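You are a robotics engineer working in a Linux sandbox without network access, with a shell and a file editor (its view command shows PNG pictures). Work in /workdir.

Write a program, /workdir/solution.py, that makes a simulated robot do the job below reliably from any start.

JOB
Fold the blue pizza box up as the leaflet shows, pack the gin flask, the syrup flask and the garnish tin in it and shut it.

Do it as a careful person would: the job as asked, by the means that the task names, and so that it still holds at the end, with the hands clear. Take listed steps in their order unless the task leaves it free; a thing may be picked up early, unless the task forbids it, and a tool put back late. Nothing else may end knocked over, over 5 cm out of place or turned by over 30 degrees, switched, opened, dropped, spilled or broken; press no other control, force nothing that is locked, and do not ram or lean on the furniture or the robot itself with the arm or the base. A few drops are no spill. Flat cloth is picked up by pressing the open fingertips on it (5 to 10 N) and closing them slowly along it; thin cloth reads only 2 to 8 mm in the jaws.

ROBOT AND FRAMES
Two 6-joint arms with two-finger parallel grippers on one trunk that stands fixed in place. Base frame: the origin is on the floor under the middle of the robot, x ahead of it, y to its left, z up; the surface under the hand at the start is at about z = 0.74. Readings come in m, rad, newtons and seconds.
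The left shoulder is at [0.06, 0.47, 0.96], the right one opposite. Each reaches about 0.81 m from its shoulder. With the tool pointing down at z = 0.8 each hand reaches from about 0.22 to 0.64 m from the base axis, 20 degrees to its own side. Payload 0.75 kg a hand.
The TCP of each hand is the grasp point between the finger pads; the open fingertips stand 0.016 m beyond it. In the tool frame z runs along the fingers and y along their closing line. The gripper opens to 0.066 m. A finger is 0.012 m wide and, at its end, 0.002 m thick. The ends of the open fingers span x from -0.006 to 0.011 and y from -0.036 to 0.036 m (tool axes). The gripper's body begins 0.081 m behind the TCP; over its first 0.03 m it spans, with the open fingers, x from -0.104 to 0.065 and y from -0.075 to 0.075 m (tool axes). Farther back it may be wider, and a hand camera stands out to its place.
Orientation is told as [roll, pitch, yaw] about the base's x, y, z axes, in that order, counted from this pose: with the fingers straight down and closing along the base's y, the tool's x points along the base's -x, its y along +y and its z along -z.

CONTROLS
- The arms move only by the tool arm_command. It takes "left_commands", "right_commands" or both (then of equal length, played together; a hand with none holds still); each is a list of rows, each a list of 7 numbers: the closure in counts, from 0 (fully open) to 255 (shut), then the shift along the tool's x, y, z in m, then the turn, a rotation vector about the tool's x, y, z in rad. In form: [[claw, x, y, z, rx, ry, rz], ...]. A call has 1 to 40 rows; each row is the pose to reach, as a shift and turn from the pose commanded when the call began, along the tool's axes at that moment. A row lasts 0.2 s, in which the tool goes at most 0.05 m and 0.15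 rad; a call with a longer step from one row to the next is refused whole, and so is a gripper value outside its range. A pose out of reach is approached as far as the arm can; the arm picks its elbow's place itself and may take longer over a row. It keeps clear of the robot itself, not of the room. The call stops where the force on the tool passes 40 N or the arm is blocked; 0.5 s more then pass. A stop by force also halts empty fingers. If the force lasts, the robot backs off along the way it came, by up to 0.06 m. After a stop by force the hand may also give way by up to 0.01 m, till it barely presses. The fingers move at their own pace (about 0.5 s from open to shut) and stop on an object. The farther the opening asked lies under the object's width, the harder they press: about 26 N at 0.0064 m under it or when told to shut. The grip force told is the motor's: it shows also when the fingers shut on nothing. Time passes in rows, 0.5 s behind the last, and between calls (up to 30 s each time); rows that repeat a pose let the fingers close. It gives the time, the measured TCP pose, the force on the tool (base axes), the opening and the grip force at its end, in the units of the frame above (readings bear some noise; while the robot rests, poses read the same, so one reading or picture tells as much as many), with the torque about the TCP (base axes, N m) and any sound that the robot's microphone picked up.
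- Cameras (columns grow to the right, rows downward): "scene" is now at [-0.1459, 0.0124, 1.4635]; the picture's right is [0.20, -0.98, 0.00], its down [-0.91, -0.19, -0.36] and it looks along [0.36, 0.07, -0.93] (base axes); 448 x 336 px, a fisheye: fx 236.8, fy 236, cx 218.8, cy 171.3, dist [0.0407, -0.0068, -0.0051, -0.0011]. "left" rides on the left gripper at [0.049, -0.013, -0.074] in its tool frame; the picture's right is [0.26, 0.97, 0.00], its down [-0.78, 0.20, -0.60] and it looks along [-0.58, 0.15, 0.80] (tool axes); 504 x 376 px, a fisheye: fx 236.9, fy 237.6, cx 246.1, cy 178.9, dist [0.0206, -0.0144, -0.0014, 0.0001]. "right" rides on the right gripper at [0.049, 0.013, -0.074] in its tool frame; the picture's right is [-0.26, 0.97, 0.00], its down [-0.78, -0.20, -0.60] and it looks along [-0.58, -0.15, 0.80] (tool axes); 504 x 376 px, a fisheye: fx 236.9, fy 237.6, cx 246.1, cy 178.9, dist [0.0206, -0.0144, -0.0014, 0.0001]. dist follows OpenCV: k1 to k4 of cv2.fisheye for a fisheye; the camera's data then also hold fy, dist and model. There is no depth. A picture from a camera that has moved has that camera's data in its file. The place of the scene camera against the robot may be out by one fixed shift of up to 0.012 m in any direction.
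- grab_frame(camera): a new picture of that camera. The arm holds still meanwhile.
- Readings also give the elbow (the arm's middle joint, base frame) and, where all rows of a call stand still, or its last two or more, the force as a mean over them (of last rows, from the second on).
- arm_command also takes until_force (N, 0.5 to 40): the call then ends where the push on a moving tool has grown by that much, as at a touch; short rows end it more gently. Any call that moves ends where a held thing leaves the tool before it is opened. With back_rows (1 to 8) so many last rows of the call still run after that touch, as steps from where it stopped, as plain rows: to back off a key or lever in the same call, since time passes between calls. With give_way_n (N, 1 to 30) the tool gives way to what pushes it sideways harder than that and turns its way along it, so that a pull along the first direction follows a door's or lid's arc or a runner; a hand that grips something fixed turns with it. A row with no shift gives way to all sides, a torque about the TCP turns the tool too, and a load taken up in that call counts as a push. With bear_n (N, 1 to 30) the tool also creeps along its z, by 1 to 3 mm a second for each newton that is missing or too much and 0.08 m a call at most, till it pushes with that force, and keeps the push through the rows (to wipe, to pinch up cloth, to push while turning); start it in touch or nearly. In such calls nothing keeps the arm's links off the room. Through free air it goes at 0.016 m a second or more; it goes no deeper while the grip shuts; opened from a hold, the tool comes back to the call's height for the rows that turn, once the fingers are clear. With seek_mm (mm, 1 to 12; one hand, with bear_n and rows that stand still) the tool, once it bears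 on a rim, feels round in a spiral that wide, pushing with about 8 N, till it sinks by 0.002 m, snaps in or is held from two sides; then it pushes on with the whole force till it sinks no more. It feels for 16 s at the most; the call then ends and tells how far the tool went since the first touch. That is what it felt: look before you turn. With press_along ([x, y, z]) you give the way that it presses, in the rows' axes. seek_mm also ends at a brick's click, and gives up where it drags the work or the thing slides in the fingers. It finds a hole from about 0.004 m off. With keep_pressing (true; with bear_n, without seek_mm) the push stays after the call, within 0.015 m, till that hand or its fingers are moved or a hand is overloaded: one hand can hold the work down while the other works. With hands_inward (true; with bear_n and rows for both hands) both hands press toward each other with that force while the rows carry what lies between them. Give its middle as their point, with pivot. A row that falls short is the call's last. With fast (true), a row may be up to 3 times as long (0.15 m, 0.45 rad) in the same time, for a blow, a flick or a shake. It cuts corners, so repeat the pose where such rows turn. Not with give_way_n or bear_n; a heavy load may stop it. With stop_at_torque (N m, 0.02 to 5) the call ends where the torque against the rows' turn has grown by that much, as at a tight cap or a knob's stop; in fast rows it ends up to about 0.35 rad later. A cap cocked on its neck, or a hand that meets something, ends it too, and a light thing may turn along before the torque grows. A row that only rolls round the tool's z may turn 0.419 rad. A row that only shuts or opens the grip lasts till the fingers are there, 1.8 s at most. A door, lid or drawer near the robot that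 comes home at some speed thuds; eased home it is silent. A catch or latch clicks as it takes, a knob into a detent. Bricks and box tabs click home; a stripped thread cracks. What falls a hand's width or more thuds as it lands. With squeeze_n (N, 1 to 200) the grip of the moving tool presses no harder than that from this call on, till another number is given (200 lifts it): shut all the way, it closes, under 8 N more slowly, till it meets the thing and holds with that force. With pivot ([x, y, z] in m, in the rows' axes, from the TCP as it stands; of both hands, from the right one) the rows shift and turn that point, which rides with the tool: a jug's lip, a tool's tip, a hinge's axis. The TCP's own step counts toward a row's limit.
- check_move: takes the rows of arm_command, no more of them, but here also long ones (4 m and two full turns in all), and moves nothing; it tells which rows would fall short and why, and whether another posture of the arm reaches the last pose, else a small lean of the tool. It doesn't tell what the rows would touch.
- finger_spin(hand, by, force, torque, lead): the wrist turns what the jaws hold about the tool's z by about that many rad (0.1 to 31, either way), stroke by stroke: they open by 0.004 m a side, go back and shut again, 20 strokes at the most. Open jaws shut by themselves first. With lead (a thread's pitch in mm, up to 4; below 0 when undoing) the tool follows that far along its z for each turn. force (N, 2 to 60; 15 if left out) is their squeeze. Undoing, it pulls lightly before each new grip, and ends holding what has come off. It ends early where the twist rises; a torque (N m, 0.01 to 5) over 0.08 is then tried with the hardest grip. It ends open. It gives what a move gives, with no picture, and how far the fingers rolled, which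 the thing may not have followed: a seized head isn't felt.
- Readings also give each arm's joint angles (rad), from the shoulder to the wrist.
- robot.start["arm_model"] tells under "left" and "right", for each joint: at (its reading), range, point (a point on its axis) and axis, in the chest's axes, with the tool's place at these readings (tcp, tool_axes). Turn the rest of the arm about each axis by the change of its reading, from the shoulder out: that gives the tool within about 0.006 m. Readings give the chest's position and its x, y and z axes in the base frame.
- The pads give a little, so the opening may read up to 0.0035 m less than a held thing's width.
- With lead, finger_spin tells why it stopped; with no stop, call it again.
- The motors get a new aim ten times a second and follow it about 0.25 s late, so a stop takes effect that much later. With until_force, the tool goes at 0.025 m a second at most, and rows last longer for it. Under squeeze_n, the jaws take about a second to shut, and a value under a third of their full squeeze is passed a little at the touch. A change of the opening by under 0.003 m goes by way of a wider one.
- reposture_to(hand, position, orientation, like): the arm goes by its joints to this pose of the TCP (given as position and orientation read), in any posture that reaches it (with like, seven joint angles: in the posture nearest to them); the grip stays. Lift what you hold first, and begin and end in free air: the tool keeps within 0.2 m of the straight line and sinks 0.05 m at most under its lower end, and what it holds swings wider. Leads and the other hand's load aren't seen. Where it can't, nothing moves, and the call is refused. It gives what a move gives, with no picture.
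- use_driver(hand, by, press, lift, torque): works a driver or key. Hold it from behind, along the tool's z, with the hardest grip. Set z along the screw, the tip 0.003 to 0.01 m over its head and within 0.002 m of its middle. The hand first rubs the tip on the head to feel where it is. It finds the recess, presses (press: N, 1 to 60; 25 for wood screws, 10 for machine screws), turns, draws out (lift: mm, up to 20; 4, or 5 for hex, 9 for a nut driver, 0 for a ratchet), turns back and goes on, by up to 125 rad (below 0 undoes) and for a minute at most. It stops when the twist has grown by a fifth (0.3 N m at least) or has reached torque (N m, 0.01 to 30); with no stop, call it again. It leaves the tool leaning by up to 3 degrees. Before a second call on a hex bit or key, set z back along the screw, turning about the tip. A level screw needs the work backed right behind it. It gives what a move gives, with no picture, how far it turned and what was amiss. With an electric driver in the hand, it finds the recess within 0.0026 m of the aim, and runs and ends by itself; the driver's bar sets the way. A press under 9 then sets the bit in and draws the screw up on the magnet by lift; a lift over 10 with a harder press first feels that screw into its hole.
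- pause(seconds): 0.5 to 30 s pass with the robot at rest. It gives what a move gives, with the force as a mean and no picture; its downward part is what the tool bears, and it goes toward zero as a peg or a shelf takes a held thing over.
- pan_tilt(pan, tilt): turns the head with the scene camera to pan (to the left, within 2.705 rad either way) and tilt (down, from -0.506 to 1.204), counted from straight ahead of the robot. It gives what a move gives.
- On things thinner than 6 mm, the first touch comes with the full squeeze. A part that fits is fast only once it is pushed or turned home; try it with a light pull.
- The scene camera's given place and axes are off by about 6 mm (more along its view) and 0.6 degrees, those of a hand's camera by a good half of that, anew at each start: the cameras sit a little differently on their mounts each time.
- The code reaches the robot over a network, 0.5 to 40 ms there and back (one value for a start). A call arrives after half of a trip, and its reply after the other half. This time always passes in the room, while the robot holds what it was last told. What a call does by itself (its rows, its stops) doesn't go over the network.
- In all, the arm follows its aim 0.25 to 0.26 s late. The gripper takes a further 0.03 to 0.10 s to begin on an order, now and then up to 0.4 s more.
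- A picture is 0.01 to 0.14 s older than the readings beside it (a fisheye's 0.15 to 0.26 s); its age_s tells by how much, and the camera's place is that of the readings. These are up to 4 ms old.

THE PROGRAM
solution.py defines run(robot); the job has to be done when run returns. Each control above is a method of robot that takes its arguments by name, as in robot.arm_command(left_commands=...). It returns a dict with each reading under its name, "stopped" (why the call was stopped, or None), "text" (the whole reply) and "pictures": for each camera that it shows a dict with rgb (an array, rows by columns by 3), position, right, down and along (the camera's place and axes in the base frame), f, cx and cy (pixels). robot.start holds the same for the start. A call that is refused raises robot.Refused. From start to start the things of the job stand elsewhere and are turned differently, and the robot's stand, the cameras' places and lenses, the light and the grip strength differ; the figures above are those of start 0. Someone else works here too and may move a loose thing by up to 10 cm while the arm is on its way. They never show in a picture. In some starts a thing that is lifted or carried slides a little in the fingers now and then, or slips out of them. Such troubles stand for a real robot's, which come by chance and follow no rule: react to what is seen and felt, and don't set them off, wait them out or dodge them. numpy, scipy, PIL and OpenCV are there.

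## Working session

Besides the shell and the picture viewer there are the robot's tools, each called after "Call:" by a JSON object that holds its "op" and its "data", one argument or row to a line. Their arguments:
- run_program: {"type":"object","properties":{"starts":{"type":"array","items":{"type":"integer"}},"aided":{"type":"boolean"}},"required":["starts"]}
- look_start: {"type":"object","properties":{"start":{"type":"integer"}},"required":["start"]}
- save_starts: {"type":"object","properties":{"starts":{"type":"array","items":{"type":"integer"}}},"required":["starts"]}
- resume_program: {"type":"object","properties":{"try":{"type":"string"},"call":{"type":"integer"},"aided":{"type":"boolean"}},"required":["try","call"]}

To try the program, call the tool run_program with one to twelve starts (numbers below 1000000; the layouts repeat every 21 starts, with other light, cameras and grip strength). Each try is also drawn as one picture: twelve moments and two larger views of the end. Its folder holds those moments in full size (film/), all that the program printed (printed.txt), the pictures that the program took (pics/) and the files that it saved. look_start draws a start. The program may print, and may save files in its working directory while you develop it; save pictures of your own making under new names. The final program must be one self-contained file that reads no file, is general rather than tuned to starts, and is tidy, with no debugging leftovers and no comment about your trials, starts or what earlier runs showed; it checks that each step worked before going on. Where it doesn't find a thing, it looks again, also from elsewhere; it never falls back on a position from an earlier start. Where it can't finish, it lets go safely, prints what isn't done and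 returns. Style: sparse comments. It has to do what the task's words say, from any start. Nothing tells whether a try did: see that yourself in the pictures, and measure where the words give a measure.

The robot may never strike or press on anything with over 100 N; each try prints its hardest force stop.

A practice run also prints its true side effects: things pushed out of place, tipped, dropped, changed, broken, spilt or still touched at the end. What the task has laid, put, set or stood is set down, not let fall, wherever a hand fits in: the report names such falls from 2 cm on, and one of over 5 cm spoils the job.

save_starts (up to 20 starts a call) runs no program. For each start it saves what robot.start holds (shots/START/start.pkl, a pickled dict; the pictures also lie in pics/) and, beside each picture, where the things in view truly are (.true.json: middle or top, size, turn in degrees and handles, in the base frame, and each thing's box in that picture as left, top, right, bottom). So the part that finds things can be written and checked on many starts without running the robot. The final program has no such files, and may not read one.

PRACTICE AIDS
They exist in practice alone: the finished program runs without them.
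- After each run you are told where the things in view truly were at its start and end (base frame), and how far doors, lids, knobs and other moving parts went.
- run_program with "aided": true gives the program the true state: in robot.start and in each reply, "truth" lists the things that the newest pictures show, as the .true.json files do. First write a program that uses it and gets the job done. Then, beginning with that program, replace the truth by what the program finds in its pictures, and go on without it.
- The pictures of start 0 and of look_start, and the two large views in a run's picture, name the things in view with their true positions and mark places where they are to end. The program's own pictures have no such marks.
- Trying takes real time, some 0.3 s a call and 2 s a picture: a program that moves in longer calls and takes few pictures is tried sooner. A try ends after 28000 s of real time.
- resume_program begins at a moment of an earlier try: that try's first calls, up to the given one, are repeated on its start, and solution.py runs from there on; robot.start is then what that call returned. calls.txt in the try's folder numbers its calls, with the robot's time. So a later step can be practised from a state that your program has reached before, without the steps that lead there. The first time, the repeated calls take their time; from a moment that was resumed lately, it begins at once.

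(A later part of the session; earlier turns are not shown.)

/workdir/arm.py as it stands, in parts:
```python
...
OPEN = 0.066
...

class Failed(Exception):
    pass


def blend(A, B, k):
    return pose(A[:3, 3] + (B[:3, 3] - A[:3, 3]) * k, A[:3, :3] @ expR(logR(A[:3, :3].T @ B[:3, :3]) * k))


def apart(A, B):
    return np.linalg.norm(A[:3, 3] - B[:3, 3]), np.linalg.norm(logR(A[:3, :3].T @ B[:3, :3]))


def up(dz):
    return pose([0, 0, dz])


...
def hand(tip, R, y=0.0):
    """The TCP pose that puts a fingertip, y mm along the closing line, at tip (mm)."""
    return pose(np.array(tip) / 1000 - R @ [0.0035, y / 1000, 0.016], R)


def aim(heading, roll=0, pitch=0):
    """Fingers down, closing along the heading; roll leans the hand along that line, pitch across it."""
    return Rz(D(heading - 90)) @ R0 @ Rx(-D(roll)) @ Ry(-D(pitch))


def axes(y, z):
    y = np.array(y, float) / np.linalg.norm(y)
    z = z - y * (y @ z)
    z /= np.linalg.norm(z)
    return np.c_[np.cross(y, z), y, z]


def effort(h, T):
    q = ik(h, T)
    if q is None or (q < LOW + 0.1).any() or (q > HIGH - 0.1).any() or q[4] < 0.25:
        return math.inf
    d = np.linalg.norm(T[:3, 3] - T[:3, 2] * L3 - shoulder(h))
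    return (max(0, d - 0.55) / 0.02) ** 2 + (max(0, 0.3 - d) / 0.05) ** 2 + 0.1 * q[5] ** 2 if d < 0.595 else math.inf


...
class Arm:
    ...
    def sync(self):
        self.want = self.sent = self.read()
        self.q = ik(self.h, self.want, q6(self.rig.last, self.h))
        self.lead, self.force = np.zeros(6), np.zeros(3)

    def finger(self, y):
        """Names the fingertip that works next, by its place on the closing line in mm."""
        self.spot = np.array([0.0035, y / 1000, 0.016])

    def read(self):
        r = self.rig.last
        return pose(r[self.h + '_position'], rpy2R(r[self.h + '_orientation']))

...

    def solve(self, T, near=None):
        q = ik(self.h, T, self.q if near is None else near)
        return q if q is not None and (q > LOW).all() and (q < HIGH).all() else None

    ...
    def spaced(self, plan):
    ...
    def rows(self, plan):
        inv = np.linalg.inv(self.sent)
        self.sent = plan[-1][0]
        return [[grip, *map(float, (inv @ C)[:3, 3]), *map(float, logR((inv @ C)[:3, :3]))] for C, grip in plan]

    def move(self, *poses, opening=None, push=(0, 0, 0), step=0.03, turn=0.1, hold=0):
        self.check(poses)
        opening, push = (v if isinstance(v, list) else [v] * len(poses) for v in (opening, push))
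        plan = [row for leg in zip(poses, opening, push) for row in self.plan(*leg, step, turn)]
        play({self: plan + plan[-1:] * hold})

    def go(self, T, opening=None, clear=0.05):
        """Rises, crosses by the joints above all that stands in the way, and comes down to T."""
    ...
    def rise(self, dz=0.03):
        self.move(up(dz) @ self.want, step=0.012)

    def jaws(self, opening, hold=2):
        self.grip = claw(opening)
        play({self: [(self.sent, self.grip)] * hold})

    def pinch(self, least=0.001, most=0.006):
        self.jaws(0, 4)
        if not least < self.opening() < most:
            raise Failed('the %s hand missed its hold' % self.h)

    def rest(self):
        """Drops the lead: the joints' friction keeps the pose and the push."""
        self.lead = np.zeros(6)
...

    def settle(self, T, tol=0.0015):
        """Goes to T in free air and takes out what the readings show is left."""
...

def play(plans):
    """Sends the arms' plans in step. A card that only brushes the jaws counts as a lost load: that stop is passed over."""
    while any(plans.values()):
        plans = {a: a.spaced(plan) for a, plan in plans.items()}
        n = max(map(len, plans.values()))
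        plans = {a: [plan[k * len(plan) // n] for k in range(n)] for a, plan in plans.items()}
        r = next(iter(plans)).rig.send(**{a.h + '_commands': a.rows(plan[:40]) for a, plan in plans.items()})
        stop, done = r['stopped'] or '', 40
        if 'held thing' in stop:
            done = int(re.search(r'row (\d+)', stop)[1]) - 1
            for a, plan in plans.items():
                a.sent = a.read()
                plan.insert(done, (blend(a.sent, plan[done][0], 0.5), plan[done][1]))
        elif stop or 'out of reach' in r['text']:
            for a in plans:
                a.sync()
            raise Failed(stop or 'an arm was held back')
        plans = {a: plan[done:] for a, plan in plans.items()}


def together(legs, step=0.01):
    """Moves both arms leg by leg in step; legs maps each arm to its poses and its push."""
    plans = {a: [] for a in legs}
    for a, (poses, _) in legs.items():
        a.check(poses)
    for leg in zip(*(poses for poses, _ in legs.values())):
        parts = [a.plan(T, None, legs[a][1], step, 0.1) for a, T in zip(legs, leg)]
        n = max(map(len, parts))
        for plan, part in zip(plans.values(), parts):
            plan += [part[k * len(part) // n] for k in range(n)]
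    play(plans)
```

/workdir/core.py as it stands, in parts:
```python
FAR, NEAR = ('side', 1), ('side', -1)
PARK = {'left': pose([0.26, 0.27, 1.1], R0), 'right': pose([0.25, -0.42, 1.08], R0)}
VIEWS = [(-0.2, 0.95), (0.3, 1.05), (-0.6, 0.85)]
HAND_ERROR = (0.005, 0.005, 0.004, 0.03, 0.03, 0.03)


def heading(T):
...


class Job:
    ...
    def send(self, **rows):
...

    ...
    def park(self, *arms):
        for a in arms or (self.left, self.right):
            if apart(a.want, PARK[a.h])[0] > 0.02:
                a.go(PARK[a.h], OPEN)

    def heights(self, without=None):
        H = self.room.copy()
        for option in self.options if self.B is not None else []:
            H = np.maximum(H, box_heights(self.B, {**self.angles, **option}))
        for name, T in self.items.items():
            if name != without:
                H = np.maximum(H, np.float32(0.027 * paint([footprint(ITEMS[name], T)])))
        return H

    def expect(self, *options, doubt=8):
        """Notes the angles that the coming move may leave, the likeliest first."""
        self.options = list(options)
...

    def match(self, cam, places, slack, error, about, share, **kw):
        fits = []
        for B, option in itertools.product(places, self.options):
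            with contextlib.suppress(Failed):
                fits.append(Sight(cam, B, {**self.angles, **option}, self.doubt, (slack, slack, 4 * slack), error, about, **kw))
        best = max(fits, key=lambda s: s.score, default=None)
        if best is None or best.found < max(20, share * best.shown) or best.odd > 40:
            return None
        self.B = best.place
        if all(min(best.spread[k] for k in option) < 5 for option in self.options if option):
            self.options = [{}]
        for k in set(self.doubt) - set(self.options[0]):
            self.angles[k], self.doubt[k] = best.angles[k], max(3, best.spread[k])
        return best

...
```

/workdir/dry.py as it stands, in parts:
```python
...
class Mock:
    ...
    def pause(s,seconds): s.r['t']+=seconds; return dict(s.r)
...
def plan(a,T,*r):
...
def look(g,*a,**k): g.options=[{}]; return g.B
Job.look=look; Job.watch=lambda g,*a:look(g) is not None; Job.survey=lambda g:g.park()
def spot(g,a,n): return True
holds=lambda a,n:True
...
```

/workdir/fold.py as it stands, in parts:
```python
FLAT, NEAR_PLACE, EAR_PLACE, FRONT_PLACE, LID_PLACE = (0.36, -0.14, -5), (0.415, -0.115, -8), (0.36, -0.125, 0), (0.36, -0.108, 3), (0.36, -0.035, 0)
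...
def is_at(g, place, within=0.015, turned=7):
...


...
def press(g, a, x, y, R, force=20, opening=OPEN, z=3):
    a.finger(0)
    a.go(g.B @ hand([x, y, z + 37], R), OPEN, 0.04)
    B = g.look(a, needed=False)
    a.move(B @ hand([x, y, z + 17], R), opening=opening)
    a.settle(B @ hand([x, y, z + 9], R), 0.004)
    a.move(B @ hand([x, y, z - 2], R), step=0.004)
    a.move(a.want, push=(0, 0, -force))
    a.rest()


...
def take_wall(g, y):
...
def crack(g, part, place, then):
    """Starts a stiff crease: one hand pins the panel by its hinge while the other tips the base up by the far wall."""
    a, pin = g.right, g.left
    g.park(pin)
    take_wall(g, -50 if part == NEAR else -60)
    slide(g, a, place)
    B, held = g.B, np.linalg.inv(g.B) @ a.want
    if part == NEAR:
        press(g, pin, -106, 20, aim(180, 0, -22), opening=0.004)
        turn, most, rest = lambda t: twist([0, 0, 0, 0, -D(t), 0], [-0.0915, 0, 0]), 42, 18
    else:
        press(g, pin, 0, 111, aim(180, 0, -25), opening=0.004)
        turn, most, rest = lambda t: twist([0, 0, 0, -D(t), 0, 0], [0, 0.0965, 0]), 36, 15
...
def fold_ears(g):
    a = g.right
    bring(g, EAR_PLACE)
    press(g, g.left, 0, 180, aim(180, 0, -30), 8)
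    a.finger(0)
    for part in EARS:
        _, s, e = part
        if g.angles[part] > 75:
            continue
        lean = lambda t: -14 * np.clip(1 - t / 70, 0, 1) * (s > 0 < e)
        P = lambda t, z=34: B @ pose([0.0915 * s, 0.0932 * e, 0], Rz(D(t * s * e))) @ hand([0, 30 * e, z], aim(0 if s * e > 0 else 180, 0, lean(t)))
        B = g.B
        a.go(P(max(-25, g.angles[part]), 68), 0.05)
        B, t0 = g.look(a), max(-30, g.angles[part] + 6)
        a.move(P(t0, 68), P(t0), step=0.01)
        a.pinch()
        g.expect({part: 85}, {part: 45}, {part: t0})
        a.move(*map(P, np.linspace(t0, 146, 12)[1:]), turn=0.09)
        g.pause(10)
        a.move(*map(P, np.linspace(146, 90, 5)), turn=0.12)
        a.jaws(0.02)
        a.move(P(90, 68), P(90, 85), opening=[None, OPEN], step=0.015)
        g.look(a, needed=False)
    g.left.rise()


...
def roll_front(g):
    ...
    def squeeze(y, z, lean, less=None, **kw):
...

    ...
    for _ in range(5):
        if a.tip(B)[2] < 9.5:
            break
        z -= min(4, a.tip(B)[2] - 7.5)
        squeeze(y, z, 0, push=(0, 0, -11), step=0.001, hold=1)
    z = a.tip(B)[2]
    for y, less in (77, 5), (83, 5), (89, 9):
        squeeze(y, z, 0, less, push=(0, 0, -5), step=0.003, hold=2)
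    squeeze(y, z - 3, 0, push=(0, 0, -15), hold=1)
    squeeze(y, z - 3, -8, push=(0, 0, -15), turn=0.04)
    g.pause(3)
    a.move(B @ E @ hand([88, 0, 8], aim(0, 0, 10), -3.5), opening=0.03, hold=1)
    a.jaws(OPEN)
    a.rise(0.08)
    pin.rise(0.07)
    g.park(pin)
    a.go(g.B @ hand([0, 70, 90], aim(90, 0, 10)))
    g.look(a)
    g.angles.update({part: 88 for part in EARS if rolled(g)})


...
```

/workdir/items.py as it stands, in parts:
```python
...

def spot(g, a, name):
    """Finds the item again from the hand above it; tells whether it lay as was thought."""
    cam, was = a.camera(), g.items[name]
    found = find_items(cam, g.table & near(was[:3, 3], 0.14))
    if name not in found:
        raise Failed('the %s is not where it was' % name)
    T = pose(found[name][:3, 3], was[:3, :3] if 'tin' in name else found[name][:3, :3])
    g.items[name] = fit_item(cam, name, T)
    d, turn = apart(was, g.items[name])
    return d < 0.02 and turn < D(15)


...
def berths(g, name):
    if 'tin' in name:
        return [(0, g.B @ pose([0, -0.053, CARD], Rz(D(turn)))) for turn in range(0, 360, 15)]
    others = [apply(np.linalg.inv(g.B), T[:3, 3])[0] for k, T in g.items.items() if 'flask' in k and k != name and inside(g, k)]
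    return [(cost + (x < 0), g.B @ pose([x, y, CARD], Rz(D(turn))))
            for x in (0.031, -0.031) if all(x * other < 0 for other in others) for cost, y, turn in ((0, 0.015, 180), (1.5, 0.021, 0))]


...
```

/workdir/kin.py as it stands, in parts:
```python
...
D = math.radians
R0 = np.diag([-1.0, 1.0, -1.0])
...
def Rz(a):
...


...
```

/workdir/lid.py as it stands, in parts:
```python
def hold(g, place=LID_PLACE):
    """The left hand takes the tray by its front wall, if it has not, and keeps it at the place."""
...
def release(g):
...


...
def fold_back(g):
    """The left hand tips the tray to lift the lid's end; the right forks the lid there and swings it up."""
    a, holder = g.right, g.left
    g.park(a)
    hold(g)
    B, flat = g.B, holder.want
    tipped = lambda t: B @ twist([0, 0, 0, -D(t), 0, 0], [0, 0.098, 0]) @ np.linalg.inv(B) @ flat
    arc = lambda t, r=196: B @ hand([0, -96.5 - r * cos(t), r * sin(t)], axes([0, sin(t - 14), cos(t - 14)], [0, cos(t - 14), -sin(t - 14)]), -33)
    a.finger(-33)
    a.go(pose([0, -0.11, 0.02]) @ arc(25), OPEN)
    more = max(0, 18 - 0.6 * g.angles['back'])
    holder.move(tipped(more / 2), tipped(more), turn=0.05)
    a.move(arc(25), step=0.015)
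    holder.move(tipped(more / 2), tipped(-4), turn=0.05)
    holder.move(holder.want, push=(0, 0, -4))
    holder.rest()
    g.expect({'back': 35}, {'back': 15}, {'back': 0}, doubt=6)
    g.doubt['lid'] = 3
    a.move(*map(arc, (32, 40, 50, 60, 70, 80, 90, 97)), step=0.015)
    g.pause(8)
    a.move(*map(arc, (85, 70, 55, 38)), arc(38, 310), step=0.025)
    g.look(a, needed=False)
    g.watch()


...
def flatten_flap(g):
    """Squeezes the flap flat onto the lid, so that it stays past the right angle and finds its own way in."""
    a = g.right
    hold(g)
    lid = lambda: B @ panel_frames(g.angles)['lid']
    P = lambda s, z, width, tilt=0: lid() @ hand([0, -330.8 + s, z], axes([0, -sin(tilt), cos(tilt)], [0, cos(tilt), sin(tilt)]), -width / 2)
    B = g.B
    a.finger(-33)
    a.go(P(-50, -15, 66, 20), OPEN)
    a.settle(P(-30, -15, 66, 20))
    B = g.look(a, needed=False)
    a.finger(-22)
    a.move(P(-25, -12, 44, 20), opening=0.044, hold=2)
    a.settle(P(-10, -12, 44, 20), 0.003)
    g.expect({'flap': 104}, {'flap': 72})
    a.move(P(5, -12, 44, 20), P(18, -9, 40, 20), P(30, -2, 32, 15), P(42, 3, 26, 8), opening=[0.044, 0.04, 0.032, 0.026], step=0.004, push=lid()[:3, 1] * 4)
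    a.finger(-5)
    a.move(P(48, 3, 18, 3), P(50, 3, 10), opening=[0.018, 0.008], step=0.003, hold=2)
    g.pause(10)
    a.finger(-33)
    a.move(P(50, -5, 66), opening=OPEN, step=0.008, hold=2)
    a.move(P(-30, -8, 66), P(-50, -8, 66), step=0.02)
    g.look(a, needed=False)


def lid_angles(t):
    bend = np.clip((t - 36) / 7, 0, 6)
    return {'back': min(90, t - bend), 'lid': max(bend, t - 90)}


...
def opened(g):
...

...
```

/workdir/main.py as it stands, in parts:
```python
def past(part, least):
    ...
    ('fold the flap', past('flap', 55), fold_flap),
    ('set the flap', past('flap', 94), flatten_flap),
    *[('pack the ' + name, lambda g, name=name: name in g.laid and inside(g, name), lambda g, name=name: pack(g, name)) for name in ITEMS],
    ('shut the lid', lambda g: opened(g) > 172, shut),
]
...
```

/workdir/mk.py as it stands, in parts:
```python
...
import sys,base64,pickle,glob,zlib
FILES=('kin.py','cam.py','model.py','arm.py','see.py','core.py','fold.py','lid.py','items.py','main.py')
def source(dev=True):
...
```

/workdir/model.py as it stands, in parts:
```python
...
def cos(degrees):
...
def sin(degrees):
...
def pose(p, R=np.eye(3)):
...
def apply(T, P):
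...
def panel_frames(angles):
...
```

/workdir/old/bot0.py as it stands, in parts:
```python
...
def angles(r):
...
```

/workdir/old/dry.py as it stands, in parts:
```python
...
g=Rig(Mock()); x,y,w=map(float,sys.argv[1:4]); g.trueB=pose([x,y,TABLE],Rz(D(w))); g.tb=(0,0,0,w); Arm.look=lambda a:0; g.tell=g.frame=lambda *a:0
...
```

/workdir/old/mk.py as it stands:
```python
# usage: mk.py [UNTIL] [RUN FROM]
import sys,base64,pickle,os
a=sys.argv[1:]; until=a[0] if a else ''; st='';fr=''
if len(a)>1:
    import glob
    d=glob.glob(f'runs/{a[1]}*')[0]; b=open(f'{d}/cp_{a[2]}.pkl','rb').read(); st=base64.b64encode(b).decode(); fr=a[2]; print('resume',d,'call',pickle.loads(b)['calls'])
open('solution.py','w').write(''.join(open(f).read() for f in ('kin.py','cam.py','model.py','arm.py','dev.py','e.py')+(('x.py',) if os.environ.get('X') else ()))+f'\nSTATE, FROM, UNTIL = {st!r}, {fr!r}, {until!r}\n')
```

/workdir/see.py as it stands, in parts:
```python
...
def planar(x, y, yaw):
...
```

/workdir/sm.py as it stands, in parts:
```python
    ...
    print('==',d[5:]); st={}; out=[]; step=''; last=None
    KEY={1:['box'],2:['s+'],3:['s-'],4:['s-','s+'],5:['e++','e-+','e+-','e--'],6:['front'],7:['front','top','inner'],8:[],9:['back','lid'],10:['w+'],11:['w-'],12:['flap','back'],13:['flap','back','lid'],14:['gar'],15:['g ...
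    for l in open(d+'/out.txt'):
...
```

```bash
cd /workdir && python3 - <<'E'
import re
def sub(f,a,b):
    s=open(f).read(); assert s.count(a)==1,(f,a,s.count(a)); open(f,'w').write(s.replace(a,b))
# play: a stop resets both arms
s=open('arm.py').read(); i=s.index('def play(plans):'); j=s.index('def together(')
s=s[:i]+'''def play(plans):
    """Sends the arms' plans in step. Any stop resets the commanded poses of both arms."""
    rig = next(iter(plans)).rig
    while any(plans.values()):
        plans = {a: a.spaced(plan) for a, plan in plans.items()}
        n = max(map(len, plans.values()))
        plans = {a: [plan[k * len(plan) // n] for k in range(n)] for a, plan in plans.items()}
        r = rig.send(**{a.h + '_commands': a.rows(plan[:40]) for a, plan in plans.items()})
        stop = r['stopped'] or ''
        if 'held thing' in stop:
            # A card that only brushes the jaws counts as a lost load too, so the move goes on.
            plans = {a: plan[int(re.search(r'row (\\d+)', stop)[1]) - 1:] for a, plan in plans.items()}
            for a in rig.left, rig.right:
                if a in plans:
                    plans[a].insert(0, (blend(a.read(), plans[a][0][0], 0.5), plans[a][0][1]))
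                else:
                    plans[a] = [(a.sent, a.grip)]
                a.sent = a.read()
        elif stop or 'out of reach' in r['text']:
            for a in rig.left, rig.right:
                a.sync()
            raise Failed(stop or 'an arm was held back')
        else:
            plans = {a: plan[40:] for a, plan in plans.items()}


'''+s[j:]
open('arm.py','w').write(s)
sub('arm.py',"(max(0, 0.3 - d) / 0.05) ** 2","(max(0, 0.33 - d) / 0.04) ** 2")
sub('fold.py',"""    a.move(B @ hand([x, y, z - 2], R), step=0.004)
    a.move(a.want, push=(0, 0, -force))
""","""    a.move(B @ hand([x, y, z + 2], R), step=0.004)
    a.move(a.want, push=(0, 0, -force - 3))
""")
sub('fold.py',"take_wall(g, -50 if part == NEAR else -60)","take_wall(g, -50 if part == NEAR else -45)")
sub('fold.py',"aim(180, 0, -30), 8)","aim(180, 0, -30), 12)")
sub('fold.py',"""        lean = lambda t: -14 * np.clip(1 - t / 70, 0, 1) * (s > 0 < e)
        P = lambda t, z=34: B @ pose([0.0915 * s, 0.0932 * e, 0], Rz(D(t * s * e))) @ hand([0, 30 * e, z], aim(0 if s * e > 0 else 180, 0, lean(t)))
        B = g.B
        a.go(P(max(-25, g.angles[part]), 68), 0.05)
        B, t0 = g.look(a), max(-30, g.angles[part] + 6)
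        a.move(P(t0, 68), P(t0), step=0.01)
        a.pinch()
        g.expect({part: 85}, {part: 45}, {part: t0})
        a.move(*map(P, np.linspace(t0, 146, 12)[1:]), turn=0.09)
        g.pause(10)
        a.move(*map(P, np.linspace(146, 90, 5)), turn=0.12)
""","""        r, low, least, most, rest = (30, 34, -30, 146, 85) if e > 0 else (41, 35, -20, 155, 92)
        lean = lambda t: -14 * np.clip(1 - t / 70, 0, 1) * (s > 0 < e)
        P = lambda t, z=low: B @ pose([0.0915 * s, 0.0932 * e, 0], Rz(D(t * s * e))) @ hand([0, r * e, z], aim(0 if s * e > 0 else 180, 0, lean(t)))
        B = g.B
        a.go(P(max(least + 5, g.angles[part]), 68), 0.05)
        B, t0 = g.look(a), max(least, g.angles[part] + 6)
        a.move(P(t0, 68), P(t0), step=0.01)
        a.pinch()
        g.expect({part: rest}, {part: 45}, {part: t0})
        a.move(*map(P, np.linspace(t0, most, 12)[1:]), turn=0.09)
        g.pause(10)
        a.move(*map(P, np.linspace(most, 90, 5)), turn=0.12)
""")
sub('fold.py',"""    squeeze(y, z - 3, 0, push=(0, 0, -15), hold=1)
    squeeze(y, z - 3, -8, push=(0, 0, -15), turn=0.04)
    g.pause(3)
    a.move(B @ E @ hand([88, 0, 8], aim(0, 0, 10), -3.5), opening=0.03, hold=1)
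""","""    with contextlib.suppress(Failed):
        squeeze(y, z - 1, 0, push=(0, 0, -12), hold=1)
        squeeze(y, z - 1, -8, push=(0, 0, -12), turn=0.04)
        g.pause(3)
    a.move(B @ E @ hand([88, 0, 10], aim(0, 0, 10), -3.5), hold=1)
    a.jaws(0.03)
""")
# back ears are pushed in before the back wall rises
sub('lid.py',"""    B, flat = g.B, holder.want
""","""    B, flat = g.B, holder.want
    a.finger(0)
    a.go(B @ hand([0, -135, 75], aim(0)), OPEN)
    A = g.look(a, needed=False)
    # An ear that stands out would meet the rising wall edge on.
    a.move(*[A @ hand([0, y, z], aim(0)) for y, z in ((-130, 22), (-81, 22), (-88, 70))], step=0.008)
""")
sub('lid.py','''    """Squeezes the flap flat onto the lid, so that it stays past the right angle and finds its own way in."""''','''    """Squeezes the flap toward the lid, so that it springs back to no less than a right angle."""''')
sub('lid.py',"g.expect({'flap': 104}, {'flap': 72})","g.expect({'flap': 94}, {'flap': 72})")
sub('lid.py',"""    a.finger(-5)
    a.move(P(48, 3, 18, 3), P(50, 3, 10), opening=[0.018, 0.008], step=0.003, hold=2)
""","""    a.finger(-9)
    a.move(P(48, 3, 22, 3), P(50, 3, 18), opening=[0.022, 0.017], step=0.003, hold=2)
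""")
s=open('lid.py').read(); i=s.index('def lid_angles(t):')
s=s[:i]+'''def lid_angles(t, bent=0):
    """How the back wall and the lid share a swing of t in all."""
    bend = max(bent, np.clip((t - 36) / 7, 0, 6))
    return {'back': min(90, t - bend), 'lid': max(bend, t - 90)}


def corner(t, x, s=1, off=0, bent=0):
    """One finger behind the lid, swung by t, and the other outside its wing at x."""
    F = panel_frames(lid_angles(t, bent))['lid']
    e = np.interp(t, (36, 90, 120, 180), (5, 15, 32, 50)) if s > 0 else 92
    R = axes(F[:3, :3] @ [-60.2, 0, -27 * s], [0, cos(e), -sin(e)])
    return hand(apply(F, np.array([s * (x - 60), -267.6 + 20 * (s < 0), -off - 1]) / 1000) * 1000, R, 33 * s)


def from_front(x, y, z, dip):
    return hand([x, y, z], axes([1, 0, 0], [0, -cos(dip), -sin(dip)]))


def swing(g):
    return g.angles['back'] + g.angles['lid']


WINGS_IN = {('wing', 1): 88, ('wing', -1): 88}


def tuck_wings(g):
    """Swings the lid over against a finger that stops the tray, and squeezes both wings in between the walls."""
    a, b = g.right, g.left
    if not is_at(g, LID_PLACE, 0.012, 4):
        hold(g)
        release(g)
    b.finger(0)
    b.go(g.B @ from_front(25, 150, 80, 40), OPEN)
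    b.settle(g.B @ from_front(25, 125, 50, 40))
    B = g.look(b)
    b.move(B @ from_front(25, 108, 36, 40), B @ from_front(25, 99, 36, 40), step=0.005)
    b.rest()
    A, t0, bent = g.B, swing(g), g.angles['lid']
    a.finger(33)
    a.go(pose([0, -0.1, 0.01]) @ A @ corner(t0, 116, 1, 15, bent), OPEN)
    a.move(A @ corner(t0, 116, 1, 15, bent), step=0.015)
    g.expect(lid_angles(124), {'back': 75, 'lid': 25}, {'back': 52, 'lid': 14}, lid_angles(t0, bent), doubt=6)
    a.move(*[A @ corner(t, 116, bent=bent) for t in np.linspace(t0 + 5, 128, 8)], step=0.015)
    g.pause(5)
    b.move(B @ from_front(25, 115, 38, 40), B @ from_front(25, 140, 90, 40), step=0.01)
    b.finger(-33)
    T = up(0.08) @ g.B @ corner(124, 125, -1, 5)
    b.go(pose([0, 0.06, 0]) @ T)
    b.move(T)
    B, t0 = g.look(b), swing(g)
    if t0 < 112:
        raise Failed('the lid did not come over')
    A = A @ pose((corner(128, 116) - corner(t0, 116))[:3, 3] * [0, 1, 1])
    b.settle(up(0.02) @ B @ corner(t0, 125, -1))
    b.move(B @ corner(t0, 125, -1), step=0.008)

    def both(way, x, inward, on, step):
        F = lambda s: B[:3, :3] @ [-s * inward, on * cos(way[0]), -on * sin(way[0])]
        together({a: ([A @ corner(t, x) for t in way], F(1)), b: ([B @ corner(t, x, -1) for t in way], F(-1))}, step)

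    g.expect({**lid_angles(143), **WINGS_IN}, {'back': 65, 'lid': 28, **dict.fromkeys(WINGS_IN, 62)}, doubt=6)
    both([t0], 104, 1, 0.5, 0.004)
    both([t0], 76, 10, 0.5, 0.004)
    both(np.linspace(t0, 143, 5)[1:], 76, 10, 2, 0.005)
    both([143], 104, 0, 0, 0.008)
    b.rise(0.08)
    b.go(g.B @ hand([0, 170, 130], aim(0, 0, 20)))
    g.look(b)
    g.held = np.linalg.inv(g.B) @ A


def shut(g):
    """Lowers the lid while the left fingertips steer its flap behind the front wall, and presses it home."""
    a, b = g.right, g.left
    t0 = swing(g)
    a.finger(33)
    if g.held is None:
        a.go(g.B @ corner(t0, 110, off=45), OPEN)
        g.held = np.linalg.inv(g.B) @ g.look(a)
        a.move(g.B @ g.held @ corner(t0, 110, off=10), step=0.01)
    A, g.held, t0 = g.B @ g.held, None, min(168, max(t0, 158))

    def steer(t, out=0):
        _, y, z = apply(panel_frames({**lid_angles(t), 'flap': 106})['flap'], [0, -0.359, 0]) * 1000
        return B @ from_front(0, y + out, max(z, 66), 25)

    B = g.B
    b.finger(0)
    a.move(*[A @ corner(t, 104) for t in np.linspace(swing(g), t0, 3)], step=0.008, push=(0, 0, -2))
    g.expect(lid_angles(t0), doubt=4)
    b.go(steer(t0, 70), OPEN)
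    b.settle(steer(t0, 40))
    B = g.look(b, needed=False)
    b.move(steer(t0, 15), steer(t0), step=0.005)
    g.expect(lid_angles(179), lid_angles(166), doubt=4)
    way = np.linspace(t0, 171, 5)[1:]
    together({a: ([A @ corner(t, 104) for t in way], (0, 0, -4)), b: (list(map(steer, way)), (0, 0, 0))}, 0.004)
    b.move(steer(171, 25), up(0.04) @ steer(171, 70), step=0.01)
    a.move(A @ corner(176, 104), A @ corner(180, 108), push=(0, 0, -14), step=0.005)
    g.pause(10)
    a.rise(0.08)
    g.look(b)
    g.park()
'''
open('lid.py','w').write(s)
sub('main.py',"past('flap', 94)","past('flap', 85)")
sub('main.py',"""    ('shut the lid', lambda g: opened(g) > 172, shut),""","""    ('tuck the wings in', lambda g: swing(g) > 134 and min(map(g.angles.get, WINGS_IN)) > 76, tuck_wings),
    ('shut the lid', lambda g: swing(g) > 173, shut),""")
sub('core.py',"            if name != without:","            if name != without and name not in self.laid:")
sub('items.py','''def spot(g, a, name):
    """Finds the item again from the hand above it; tells whether it lay as was thought."""''','''def spot(g, a, name, in_box=False):
    """Finds the item again from the hand above it; tells whether it lay as was thought."""''')
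sub('items.py',"""    d, turn = apart(was, g.items[name])
""","""    box = in_box and g.match(cam, [g.B], 0.005, HAND_ERROR, a.read()[:3, 3], 0.65)
    if box:
        T = box.place @ np.linalg.inv(box.B) @ g.items[name]
        g.items[name] = planar(*T[:2, 3], D(heading(T)))
    d, turn = apart(was, g.items[name])
""")
sub('items.py',"""    spot(g, a, name)
    return True""","""    spot(g, a, name, into_box)
    return True""")
sub('items.py',"for x in (0.031, -0.031)","for x in (0.032, -0.032)")
sub('sm.py',"17:['box']}","17:['back','lid','w+','w-'],18:['box','lid','flap']}")
E
grep -n 'g.held' *.py | grep -v solution | grep -v e069; python3 dry.py 0 3 8 14 18 2>&1 | cut -c1-330
```

```text
lid.py:6:    if g.held is None:
lid.py:13:        g.held = np.linalg.inv(g.B) @ a.want
lid.py:15:    a.move(g.B @ g.held, step=0.008, turn=0.04)
lid.py:21:    if g.held is not None:
lid.py:24:        g.held = None
lid.py:200:    g.held = np.linalg.inv(g.B) @ A
lid.py:208:    if g.held is None:
lid.py:210:        g.held = np.linalg.inv(g.B) @ g.look(a)
lid.py:211:        a.move(g.B @ g.held @ corner(t0, 110, off=10), step=0.01)
lid.py:212:    A, g.held, t0 = g.B @ g.held, None, min(168, max(t0, 158))
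0
Traceback (most recent call last):
  File "/workdir/dry.py", line 44, in <module>
    if not done(g): step(g)
                    ~~~~^^^
  File "<string>", line 1721, in <lambda>
  File "<string>", line 1687, in pack
  File "<string>", line 1597, in carry
TypeError: spot() takes 3 positional arguments but 4 were given
```

```bash
cd /workdir && python3 - <<'E'
def sub(f,a,b):
    s=open(f).read(); assert s.count(a)==1,(f,a,s.count(a)); open(f,'w').write(s.replace(a,b))
sub('lid.py',"""    g.look(b)
    g.held = np.linalg.inv(g.B) @ A
""","""    g.look(b)
    if not tucked(g):
        raise Failed('a wing stayed outside')


def tucked(g):
    return swing(g) > 134 and min(map(g.angles.get, WINGS_IN)) > 76
""")
sub('lid.py',"""    t0 = swing(g)
    a.finger(33)
    if g.held is None:
        a.go(g.B @ corner(t0, 110, off=45), OPEN)
        g.held = np.linalg.inv(g.B) @ g.look(a)
        a.move(g.B @ g.held @ corner(t0, 110, off=10), step=0.01)
    A, g.held, t0 = g.B @ g.held, None, min(168, max(t0, 158))
""","""    a.finger(33)
    A = a.want @ np.linalg.inv(corner(143, 104))
    if a.parked():
        a.go(g.B @ corner(swing(g), 110, off=45), OPEN)
        A = g.look(a)
        a.move(A @ corner(swing(g), 110, off=10), step=0.01)
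    t0 = np.clip(swing(g), 158, 168)
""")
sub('main.py',"lambda g: swing(g) > 134 and min(map(g.angles.get, WINGS_IN)) > 76, tuck_wings","tucked, tuck_wings")
sub('core.py',"PARK = {'left': pose([0.26, 0.27, 1.1], R0), 'right': pose([0.25, -0.42, 1.08], R0)}\n","")
sub('arm.py',"\n\nclass Failed(Exception):","PARK = {'left': pose([0.26, 0.27, 1.1], R0), 'right': pose([0.25, -0.42, 1.08], R0)}\n\n\nclass Failed(Exception):")
sub('arm.py',"    def solve(self, T, near=None):","    def parked(self):\n        return apart(self.want, PARK[self.h])[0] < 0.02\n\n    def solve(self, T, near=None):")
sub('core.py',"            if apart(a.want, PARK[a.h])[0] > 0.02:\n                a.go","            if not a.parked():\n                a.go")
sub('core.py',"                if apart(a.want, PARK[a.h])[0] > 0.02:\n","                if not a.parked():\n")
sub('dry.py',"def spot(g,a,n): return True","def spot(g,a,n,b=0): return True")
E
python3 dry.py 0 3 8 14 18 2>&1 | cut -c1-430
```

```text
0
   t 788 calls 310 cpu 4 {'tuck_wings:171 wrist': np.float64(2.91), 'tuck_wings:172 wrist': np.float64(2.91)}
3
   t 794 calls 313 cpu 4 {'scoop:147<fold_side:174 room': -7, 'tuck_wings:171 wrist': np.float64(2.91), 'tuck_wings:172 wrist': np.float64(2.91)}
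8
   t 831 calls 333 cpu 4 {'tuck_wings:171 wrist': np.float64(2.91), 'tuck_wings:172 wrist': np.float64(2.91)}
14
   t 828 calls 331 cpu 5 {'tuck_wings:171 wrist': np.float64(2.91), 'tuck_wings:172 wrist': np.float64(2.91)}
18
   t 905 calls 364 cpu 5 {'park:48 far': 597, 'tuck_wings:171 wrist': np.float64(2.91), 'tuck_wings:172 wrist': np.float64(2.91)}
```

```bash
cd /workdir && python3 mk.py 99 4
```

```text
(no output)
```

Call:
{"op": "run_program", "data": {
  "starts": [14,18,8,5],
  "aided": true
}}

```text
start 14: the program ran to its end; ended at 1028 s after 549 calls; force stops 0; side effects: none; picture: runs/074_start14/film.png
truly, at the start (base frame, m): blue pizza box middle [0.26, -0.151, 0.741], turned -179.0 degrees; gin flask middle [0.426, 0.145, 0.751], turned 151.0 degrees; blue pizza box inside top [0.26, -0.153, 0.743], turned -179.0 degrees; syrup flask middle [0.318, 0.132, 0.751], turned -113.0 degrees; garnish tin middle [0.373, 0.241, 0.752], turned 81.0 degrees; blue pizza box left side middle [0.377, -0.149, 0.741], turned to 0.0 degrees (shut 90.0, open 0.0); blue pizza box left front ear middle [0.375, -0.027, 0.741], turned to -0.0 degrees (shut 90.0, open 0.0); blue pizza box front wall middle [0.258, -0.029, 0.741], turned to -0.0 degrees (shut 90.0, open 0.0); blue pizza box inner wall middle [0.257, 0.028, 0.741], turned to 0.0 degrees (shut 90.0, open 0.0); blue pizza box wall top middle [0.257, 0.0, 0.741], turned to -0.0 degrees (shut 90.0, open 0.0); blue pizza box left back ear middle [0.379, -0.271, 0.741], turned to 0.0 degrees (shut 90.0, open 0.0); blue pizza box back wall middle [0.262, -0.274, 0.741], turned to -0.0 degrees (shut 90.0, open 0.0); blue pizza box right side middle [0.143, -0.153, 0.741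], turned to -0.0 degrees (shut 90.0, open 0.0); siphon spout middle [0.442, 0.43, 0.778], turned -90.0 degrees; blue pizza box right back ear middle [0.145, -0.275, 0.741], turned to 0.0 degrees (shut 90.0, open 0.0); charger holder middle [0.57, 0.405, 0.777], turned -90.0 degrees
truly, at the end (base frame, m): blue pizza box middle [0.395, 0.109, 0.741], turned 156.0 degrees; gin flask middle [0.425, 0.109, 0.754], turned 157.0 degrees; blue pizza box inside top [0.395, 0.108, 0.743], turned 156.0 degrees; syrup flask middle [0.367, 0.133, 0.754], turned 157.0 degrees; garnish tin middle [0.369, 0.06, 0.755], turned -165.0 degrees; blue pizza box right lid wing middle [0.24, 0.007, 0.87], turned to 49.0 degrees (shut 90.0, open 0.0); blue pizza box right front ear middle [0.376, 0.22, 0.768], turned to 89.9 degrees (shut 90.0, open 0.0); blue pizza box right side middle [0.311, 0.147, 0.767], turned to 88.7 degrees (shut 90.0, open 0.0); blue pizza box wall top middle [0.434, 0.195, 0.793], turned to 80.8 degrees (shut 90.0, open 0.0); blue pizza box lid flap middle [0.319, -0.063, 0.958], turned to 74.4 degrees (shut 90.0, open 0.0); blue pizza box inner wall middle [0.432, 0.191, 0.768], turned to 98.3 degrees (shut 90.0, open 0.0); blue pizza box front wall middle [0.435, 0.198, 0.767], turned to 89.5 degrees (shut 90.0, open 0.0); riser tube middle [0.44, 0.53, 0.831], turned -90.0 degrees; siphon spout middle [0.442, 0.43, 0.778], turned -90.0 degrees; blue pizza box right back ear middle [0.3, 0.051, 0.768], turned to 92.5 degrees (shut 90.0, open 0.0); blue pizza box lid middle [0.326, -0.045, 0.861], turned to 23.2 degrees (shut 90.0, open 0.0)
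truly, parts that move: blue pizza box left side turns from 90 (shut) to 0 (open) degrees: 0 at the start, 0 to 159.4 on the way, 90.3 at the end; blue pizza box left front ear turns from 90 (shut) to 0 (open) degrees: -0 at the start, -73.3 to 142.2 on the way, 89.6 at the end; blue pizza box front wall turns from 90 (shut) to 0 (open) degrees: -0 at the start, -2.7 to 90.6 on the way, 89.5 at the end; blue pizza box inner wall turns from 90 (shut) to 0 (open) degrees: 0 at the start, 0 to 108.6 on the way, 98.3 at the end; blue pizza box wall top turns from 90 (shut) to 0 (open) degrees: -0 at the start, -0.3 to 97.6 on the way, 80.8 at the end; blue pizza box left back ear turns from 90 (shut) to 0 (open) degrees: 0 at the start, -73.3 to 154.9 on the way, 91.9 at the end; blue pizza box back wall turns from 90 (shut) to 0 (open) degrees: -0 at the start, -2.5 to 90.8 on the way, 45.1 at the end; blue pizza box right side turns from 90 (shut) to 0 (open) degrees: -0 at the start, -0 to 160.4 on the way, 88.7 at the end

start 18: the program ran to its end; ended at 1216 s after 671 calls; force stops 1, the hardest at 40 N; side effects: none; picture: runs/074_start18/film.png
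truly, at the start (base frame, m): blue pizza box middle [0.359, -0.283, 0.741], turned 143.0 degrees; gin flask middle [0.335, -0.041, 0.751], turned 72.0 degrees; blue pizza box inside top [0.358, -0.285, 0.743], turned 143.0 degrees; syrup flask middle [0.375, 0.103, 0.751], turned 160.0 degrees; garnish tin middle [0.591, -0.045, 0.752], turned -87.0 degrees; blue pizza box left side middle [0.452, -0.355, 0.741], turned to 0.0 degrees (shut 90.0, open 0.0); blue pizza box right front ear middle [0.34, -0.115, 0.741], turned to -0.0 degrees (shut 90.0, open 0.0); blue pizza box front wall middle [0.433, -0.186, 0.741], turned to -0.0 degrees (shut 90.0, open 0.0); blue pizza box left front ear middle [0.526, -0.258, 0.741], turned to -0.0 degrees (shut 90.0, open 0.0); blue pizza box back wall middle [0.284, -0.38, 0.741], turned to -0.0 degrees (shut 90.0, open 0.0); blue pizza box wall top middle [0.451, -0.164, 0.741], turned to -0.0 degrees (shut 90.0, open 0.0); blue pizza box left back ear middle [0.377, -0.451, 0.741], turned to 0.0 degrees (shut 90.0, open 0.0); blue pizza box right side middle [0.266, -0.212, 0.741], turned to 0.0 degrees (shut 90.0, open 0.0); blue pizza box inner wall middle [0.468, -0.141, 0.741], turned to -0.0 degrees (shut 90.0, open 0.0); blue pizza box right back ear middle [0.192, -0.309, 0.741], turned to 0.0 degrees (shut 90.0, open 0.0); leaflet middle [0.721, -0.311, 0.873], turned -97.0 degrees
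truly, at the end (base frame, m): blue pizza box middle [0.367, -0.044, 0.741], turned -180.0 degrees; blue pizza box inside top [0.367, -0.046, 0.743], turned -180.0 degrees; riser tube middle [0.49, 0.43, 0.831], turned -90.0 degrees; blue pizza box wall top middle [0.367, 0.05, 0.793], turned to 81.3 degrees (shut 90.0, open 0.0); blue pizza box front wall middle [0.366, 0.053, 0.767], turned to 89.5 degrees (shut 90.0, open 0.0); blue pizza box inner wall middle [0.367, 0.046, 0.768], turned to 97.8 degrees (shut 90.0, open 0.0); drying block middle [0.49, 0.38, 0.76], turned -90.0 degrees; blue pizza box back wall middle [0.368, -0.14, 0.767], turned to 90.5 degrees (shut 90.0, open 0.0)
truly, parts that move: blue pizza box left side turns from 90 (shut) to 0 (open) degrees: 0 at the start, 0 to 159.8 on the way, 89.9 at the end; blue pizza box right front ear turns from 90 (shut) to 0 (open) degrees: -0 at the start, -69.3 to 141.6 on the way, 89.6 at the end; blue pizza box front wall turns from 90 (shut) to 0 (open) degrees: -0 at the start, -4.5 to 90.5 on the way, 89.5 at the end; blue pizza box left front ear turns from 90 (shut) to 0 (open) degrees: -0 at the start, -74 to 142.9 on the way, 89.6 at the end; blue pizza box back wall turns from 90 (shut) to 0 (open) degrees: -0 at the start, -2.6 to 90.6 on the way, 90.5 at the end; blue pizza box wall top turns from 90 (shut) to 0 (open) degrees: -0 at the start, -0.1 to 97.6 on the way, 81.3 at the end; blue pizza box left back ear turns from 90 (shut) to 0 (open) degrees: 0 at the start, -74 to 154.7 on the way, 92.1 at the end; blue pizza box right side turns from 90 (shut) to 0 (open) degrees: 0 at the start, 0 to 158.2 on the way, 89.7 at the end

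start 8: the program ran to its end; ended at 1123 s after 616 calls; force stops 1, the hardest at 40 N; side effects: none; picture: runs/074_start8/film.png
truly, at the start (base frame, m): blue pizza box middle [0.457, -0.306, 0.741], turned 170.0 degrees; gin flask middle [0.511, -0.029, 0.751], turned 49.0 degrees; blue pizza box inside top [0.457, -0.307, 0.743], turned 170.0 degrees; syrup flask middle [0.479, 0.099, 0.751], turned 2.0 degrees; garnish tin middle [0.308, -0.048, 0.752], turned -178.0 degrees; blue pizza box right side middle [0.342, -0.285, 0.741], turned to 0.0 degrees (shut 90.0, open 0.0); blue pizza box right front ear middle [0.364, -0.164, 0.741], turned to -0.0 degrees (shut 90.0, open 0.0); blue pizza box front wall middle [0.479, -0.185, 0.741], turned to -0.0 degrees (shut 90.0, open 0.0); blue pizza box wall top middle [0.484, -0.157, 0.741], turned to -0.0 degrees (shut 90.0, open 0.0); blue pizza box right back ear middle [0.32, -0.404, 0.741], turned to 0.0 degrees (shut 90.0, open 0.0); blue pizza box back wall middle [0.435, -0.426, 0.741], turned to -0.0 degrees (shut 90.0, open 0.0); blue pizza box inner wall middle [0.489, -0.129, 0.741], turned to 0.0 degrees (shut 90.0, open 0.0); blue pizza box left side middle [0.572, -0.327, 0.741], turned to 0.0 degrees (shut 90.0, open 0.0); blue pizza box left front ear middle [0.594, -0.206, 0.741], turned to -0.0 degrees (shut 90.0, open 0.0); blue pizza box left back ear middle [0.55, -0.446, 0.741], turned to 0.0 degrees (shut 90.0, open 0.0); blue pizza box right lid wing middle [0.308, -0.525, 0.741], turned to 0.0 degrees (shut 90.0, open 0.0)
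truly, at the end (base frame, m): blue pizza box middle [0.359, -0.042, 0.741], turned 177.0 degrees; gin flask middle [0.39, -0.028, 0.754], turned 178.0 degrees; blue pizza box inside top [0.358, -0.044, 0.743], turned 177.0 degrees; syrup flask middle [0.324, -0.026, 0.754], turned 178.0 degrees; garnish tin middle [0.349, -0.089, 0.755], turned -162.0 degrees; blue pizza box lid flap middle [0.343, -0.329, 0.877], turned to 93.7 degrees (shut 90.0, open 0.0); blue pizza box right lid wing middle [0.249, -0.251, 0.83], turned to 56.8 degrees (shut 90.0, open 0.0); blue pizza box lid middle [0.347, -0.261, 0.814], turned to -1.9 degrees (shut 90.0, open 0.0); blue pizza box left lid wing middle [0.445, -0.262, 0.83], turned to 54.4 degrees (shut 90.0, open 0.0); blue pizza box wall top middle [0.364, 0.051, 0.793], turned to 82.1 degrees (shut 90.0, open 0.0); blue pizza box front wall middle [0.364, 0.054, 0.767], turned to 89.5 degrees (shut 90.0, open 0.0); blue pizza box inner wall middle [0.363, 0.047, 0.768], turned to 97.0 degrees (shut 90.0, open 0.0); siphon spout middle [0.542, 0.33, 0.778], turned -90.0 degrees; blue pizza box back wall middle [0.352, -0.161, 0.755], turned to 31.8 degrees (shut 90.0, open 0.0); blue pizza box right back ear middle [0.291, -0.13, 0.767], turned to 92.8 degrees (shut 90.0, open 0.0)
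truly, parts that move: blue pizza box right side turns from 90 (shut) to 0 (open) degrees: 0 at the start, 0 to 157.9 on the way, 90 at the end; blue pizza box right front ear turns from 90 (shut) to 0 (open) degrees: -0 at the start, -68.9 to 143.3 on the way, 89.6 at the end; blue pizza box front wall turns from 90 (shut) to 0 (open) degrees: -0 at the start, -2.5 to 90.5 on the way, 89.5 at the end; blue pizza box wall top turns from 90 (shut) to 0 (open) degrees: -0 at the start, -0.2 to 98.3 on the way, 82.1 at the end; blue pizza box right back ear turns from 90 (shut) to 0 (open) degrees: 0 at the start, -68.9 to 156 on the way, 92.8 at the end; blue pizza box back wall turns from 90 (shut) to 0 (open) degrees: -0 at the start, -2.8 to 89.9 on the way, 31.8 at the end; blue pizza box inner wall turns from 90 (shut) to 0 (open) degrees: 0 at the start, 0 to 109.9 on the way, 97 at the end; blue pizza box left side turns from 90 (shut) to 0 (open) degrees: 0 at the start, 0 to 160.6 on the way, 90 at the end

start 5: the program ran to its end; ended at 797 s after 419 calls; force stops 1, the hardest at 40 N; side effects: none; picture: runs/074_start5/film.png
truly, at the start (base frame, m): blue pizza box middle [0.405, -0.28, 0.741], turned 159.0 degrees; gin flask middle [0.436, 0.019, 0.751], turned 70.0 degrees; blue pizza box inside top [0.405, -0.282, 0.743], turned 159.0 degrees; syrup flask middle [0.577, 0.044, 0.751], turned -108.0 degrees; garnish tin middle [0.573, -0.047, 0.752], turned -20.0 degrees; blue pizza box right front ear middle [0.339, -0.125, 0.741], turned to -0.0 degrees (shut 90.0, open 0.0); blue pizza box inner wall middle [0.468, -0.112, 0.741], turned to 0.0 degrees (shut 90.0, open 0.0); blue pizza box back wall middle [0.362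, -0.395, 0.741], turned to -0.0 degrees (shut 90.0, open 0.0); blue pizza box wall top middle [0.458, -0.139, 0.741], turned to -0.0 degrees (shut 90.0, open 0.0); blue pizza box right side middle [0.295, -0.239, 0.741], turned to 0.0 degrees (shut 90.0, open 0.0); blue pizza box right back ear middle [0.253, -0.353, 0.741], turned to 0.0 degrees (shut 90.0, open 0.0); blue pizza box front wall middle [0.448, -0.166, 0.741], turned to -0.0 degrees (shut 90.0, open 0.0); blue pizza box left side middle [0.515, -0.322, 0.741], turned to 0.0 degrees (shut 90.0, open 0.0); blue pizza box left back ear middle [0.472, -0.435, 0.741], turned to 0.0 degrees (shut 90.0, open 0.0); blue pizza box lid middle [0.321, -0.504, 0.741], turned to 0.0 degrees (shut 90.0, open 0.0); blue pizza box right lid wing middle [0.22, -0.47, 0.741], turned to 0.0 degrees (shut 90.0, open 0.0)
truly, at the end (base frame, m): blue pizza box middle [0.356, -0.106, 0.742], turned -175.0 degrees; gin flask middle [0.554, 0.121, 0.751], turned 31.0 degrees; blue pizza box inside top [0.356, -0.108, 0.743], turned -175.0 degrees; syrup flask middle [0.451, 0.148, 0.751], turned -88.0 degrees; garnish tin middle [0.603, -0.01, 0.752], turned -16.0 degrees; blue pizza box right lid wing middle [0.269, -0.356, 0.742], turned to 1.0 degrees (shut 90.0, open 0.0); blue pizza box lid flap middle [0.384, -0.456, 0.742], turned to 0.0 degrees (shut 90.0, open 0.0); blue pizza box lid middle [0.375, -0.344, 0.741], turned to 0.0 degrees (shut 90.0, open 0.0); blue pizza box right back ear middle [0.301, -0.205, 0.767], turned to 88.4 degrees (shut 90.0, open 0.0); blue pizza box back wall middle [0.366, -0.228, 0.741], turned to 0.0 degrees (shut 90.0, open 0.0); blue pizza box inner wall middle [0.342, 0.073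, 0.742], turned to 0.0 degrees (shut 90.0, open 0.0); blue pizza box left lid wing middle [0.482, -0.339, 0.742], turned to 0.0 degrees (shut 90.0, open 0.0); siphon spout middle [0.542, 0.33, 0.778], turned -90.0 degrees; blue pizza box left back ear middle [0.426, -0.193, 0.766], turned to 91.9 degrees (shut 90.0, open 0.0); blue pizza box wall top middle [0.344, 0.045, 0.742], turned to -0.1 degrees (shut 90.0, open 0.0); blue pizza box right front ear middle [0.286, -0.016, 0.767], turned to 85.8 degrees (shut 90.0, open 0.0)
truly, parts that move: blue pizza box right front ear turns from 90 (shut) to 0 (open) degrees: -0 at the start, -76 to 144.8 on the way, 85.8 at the end; blue pizza box inner wall turns from 90 (shut) to 0 (open) degrees: 0 at the start, 0 to 1.4 on the way, 0 at the end; blue pizza box back wall turns from 90 (shut) to 0 (open) degrees: -0 at the start, -1.6 to 13.8 on the way, 0 at the end; blue pizza box wall top turns from 90 (shut) to 0 (open) degrees: -0 at the start, -0.1 to 0.8 on the way, -0.1 at the end; blue pizza box right side turns from 90 (shut) to 0 (open) degrees: 0 at the start, 0 to 160.3 on the way, 89.9 at the end; blue pizza box right back ear turns from 90 (shut) to 0 (open) degrees: 0 at the start, -75.9 to 154.1 on the way, 88.4 at the end; blue pizza box front wall turns from 90 (shut) to 0 (open) degrees: -0 at the start, -2.7 to 1.9 on the way, 0 at the end; blue pizza box left side turns from 90 (shut) to 0 (open) degrees: 0 at the start, 0 to 152.4 on the way, 91.2 at the end
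```

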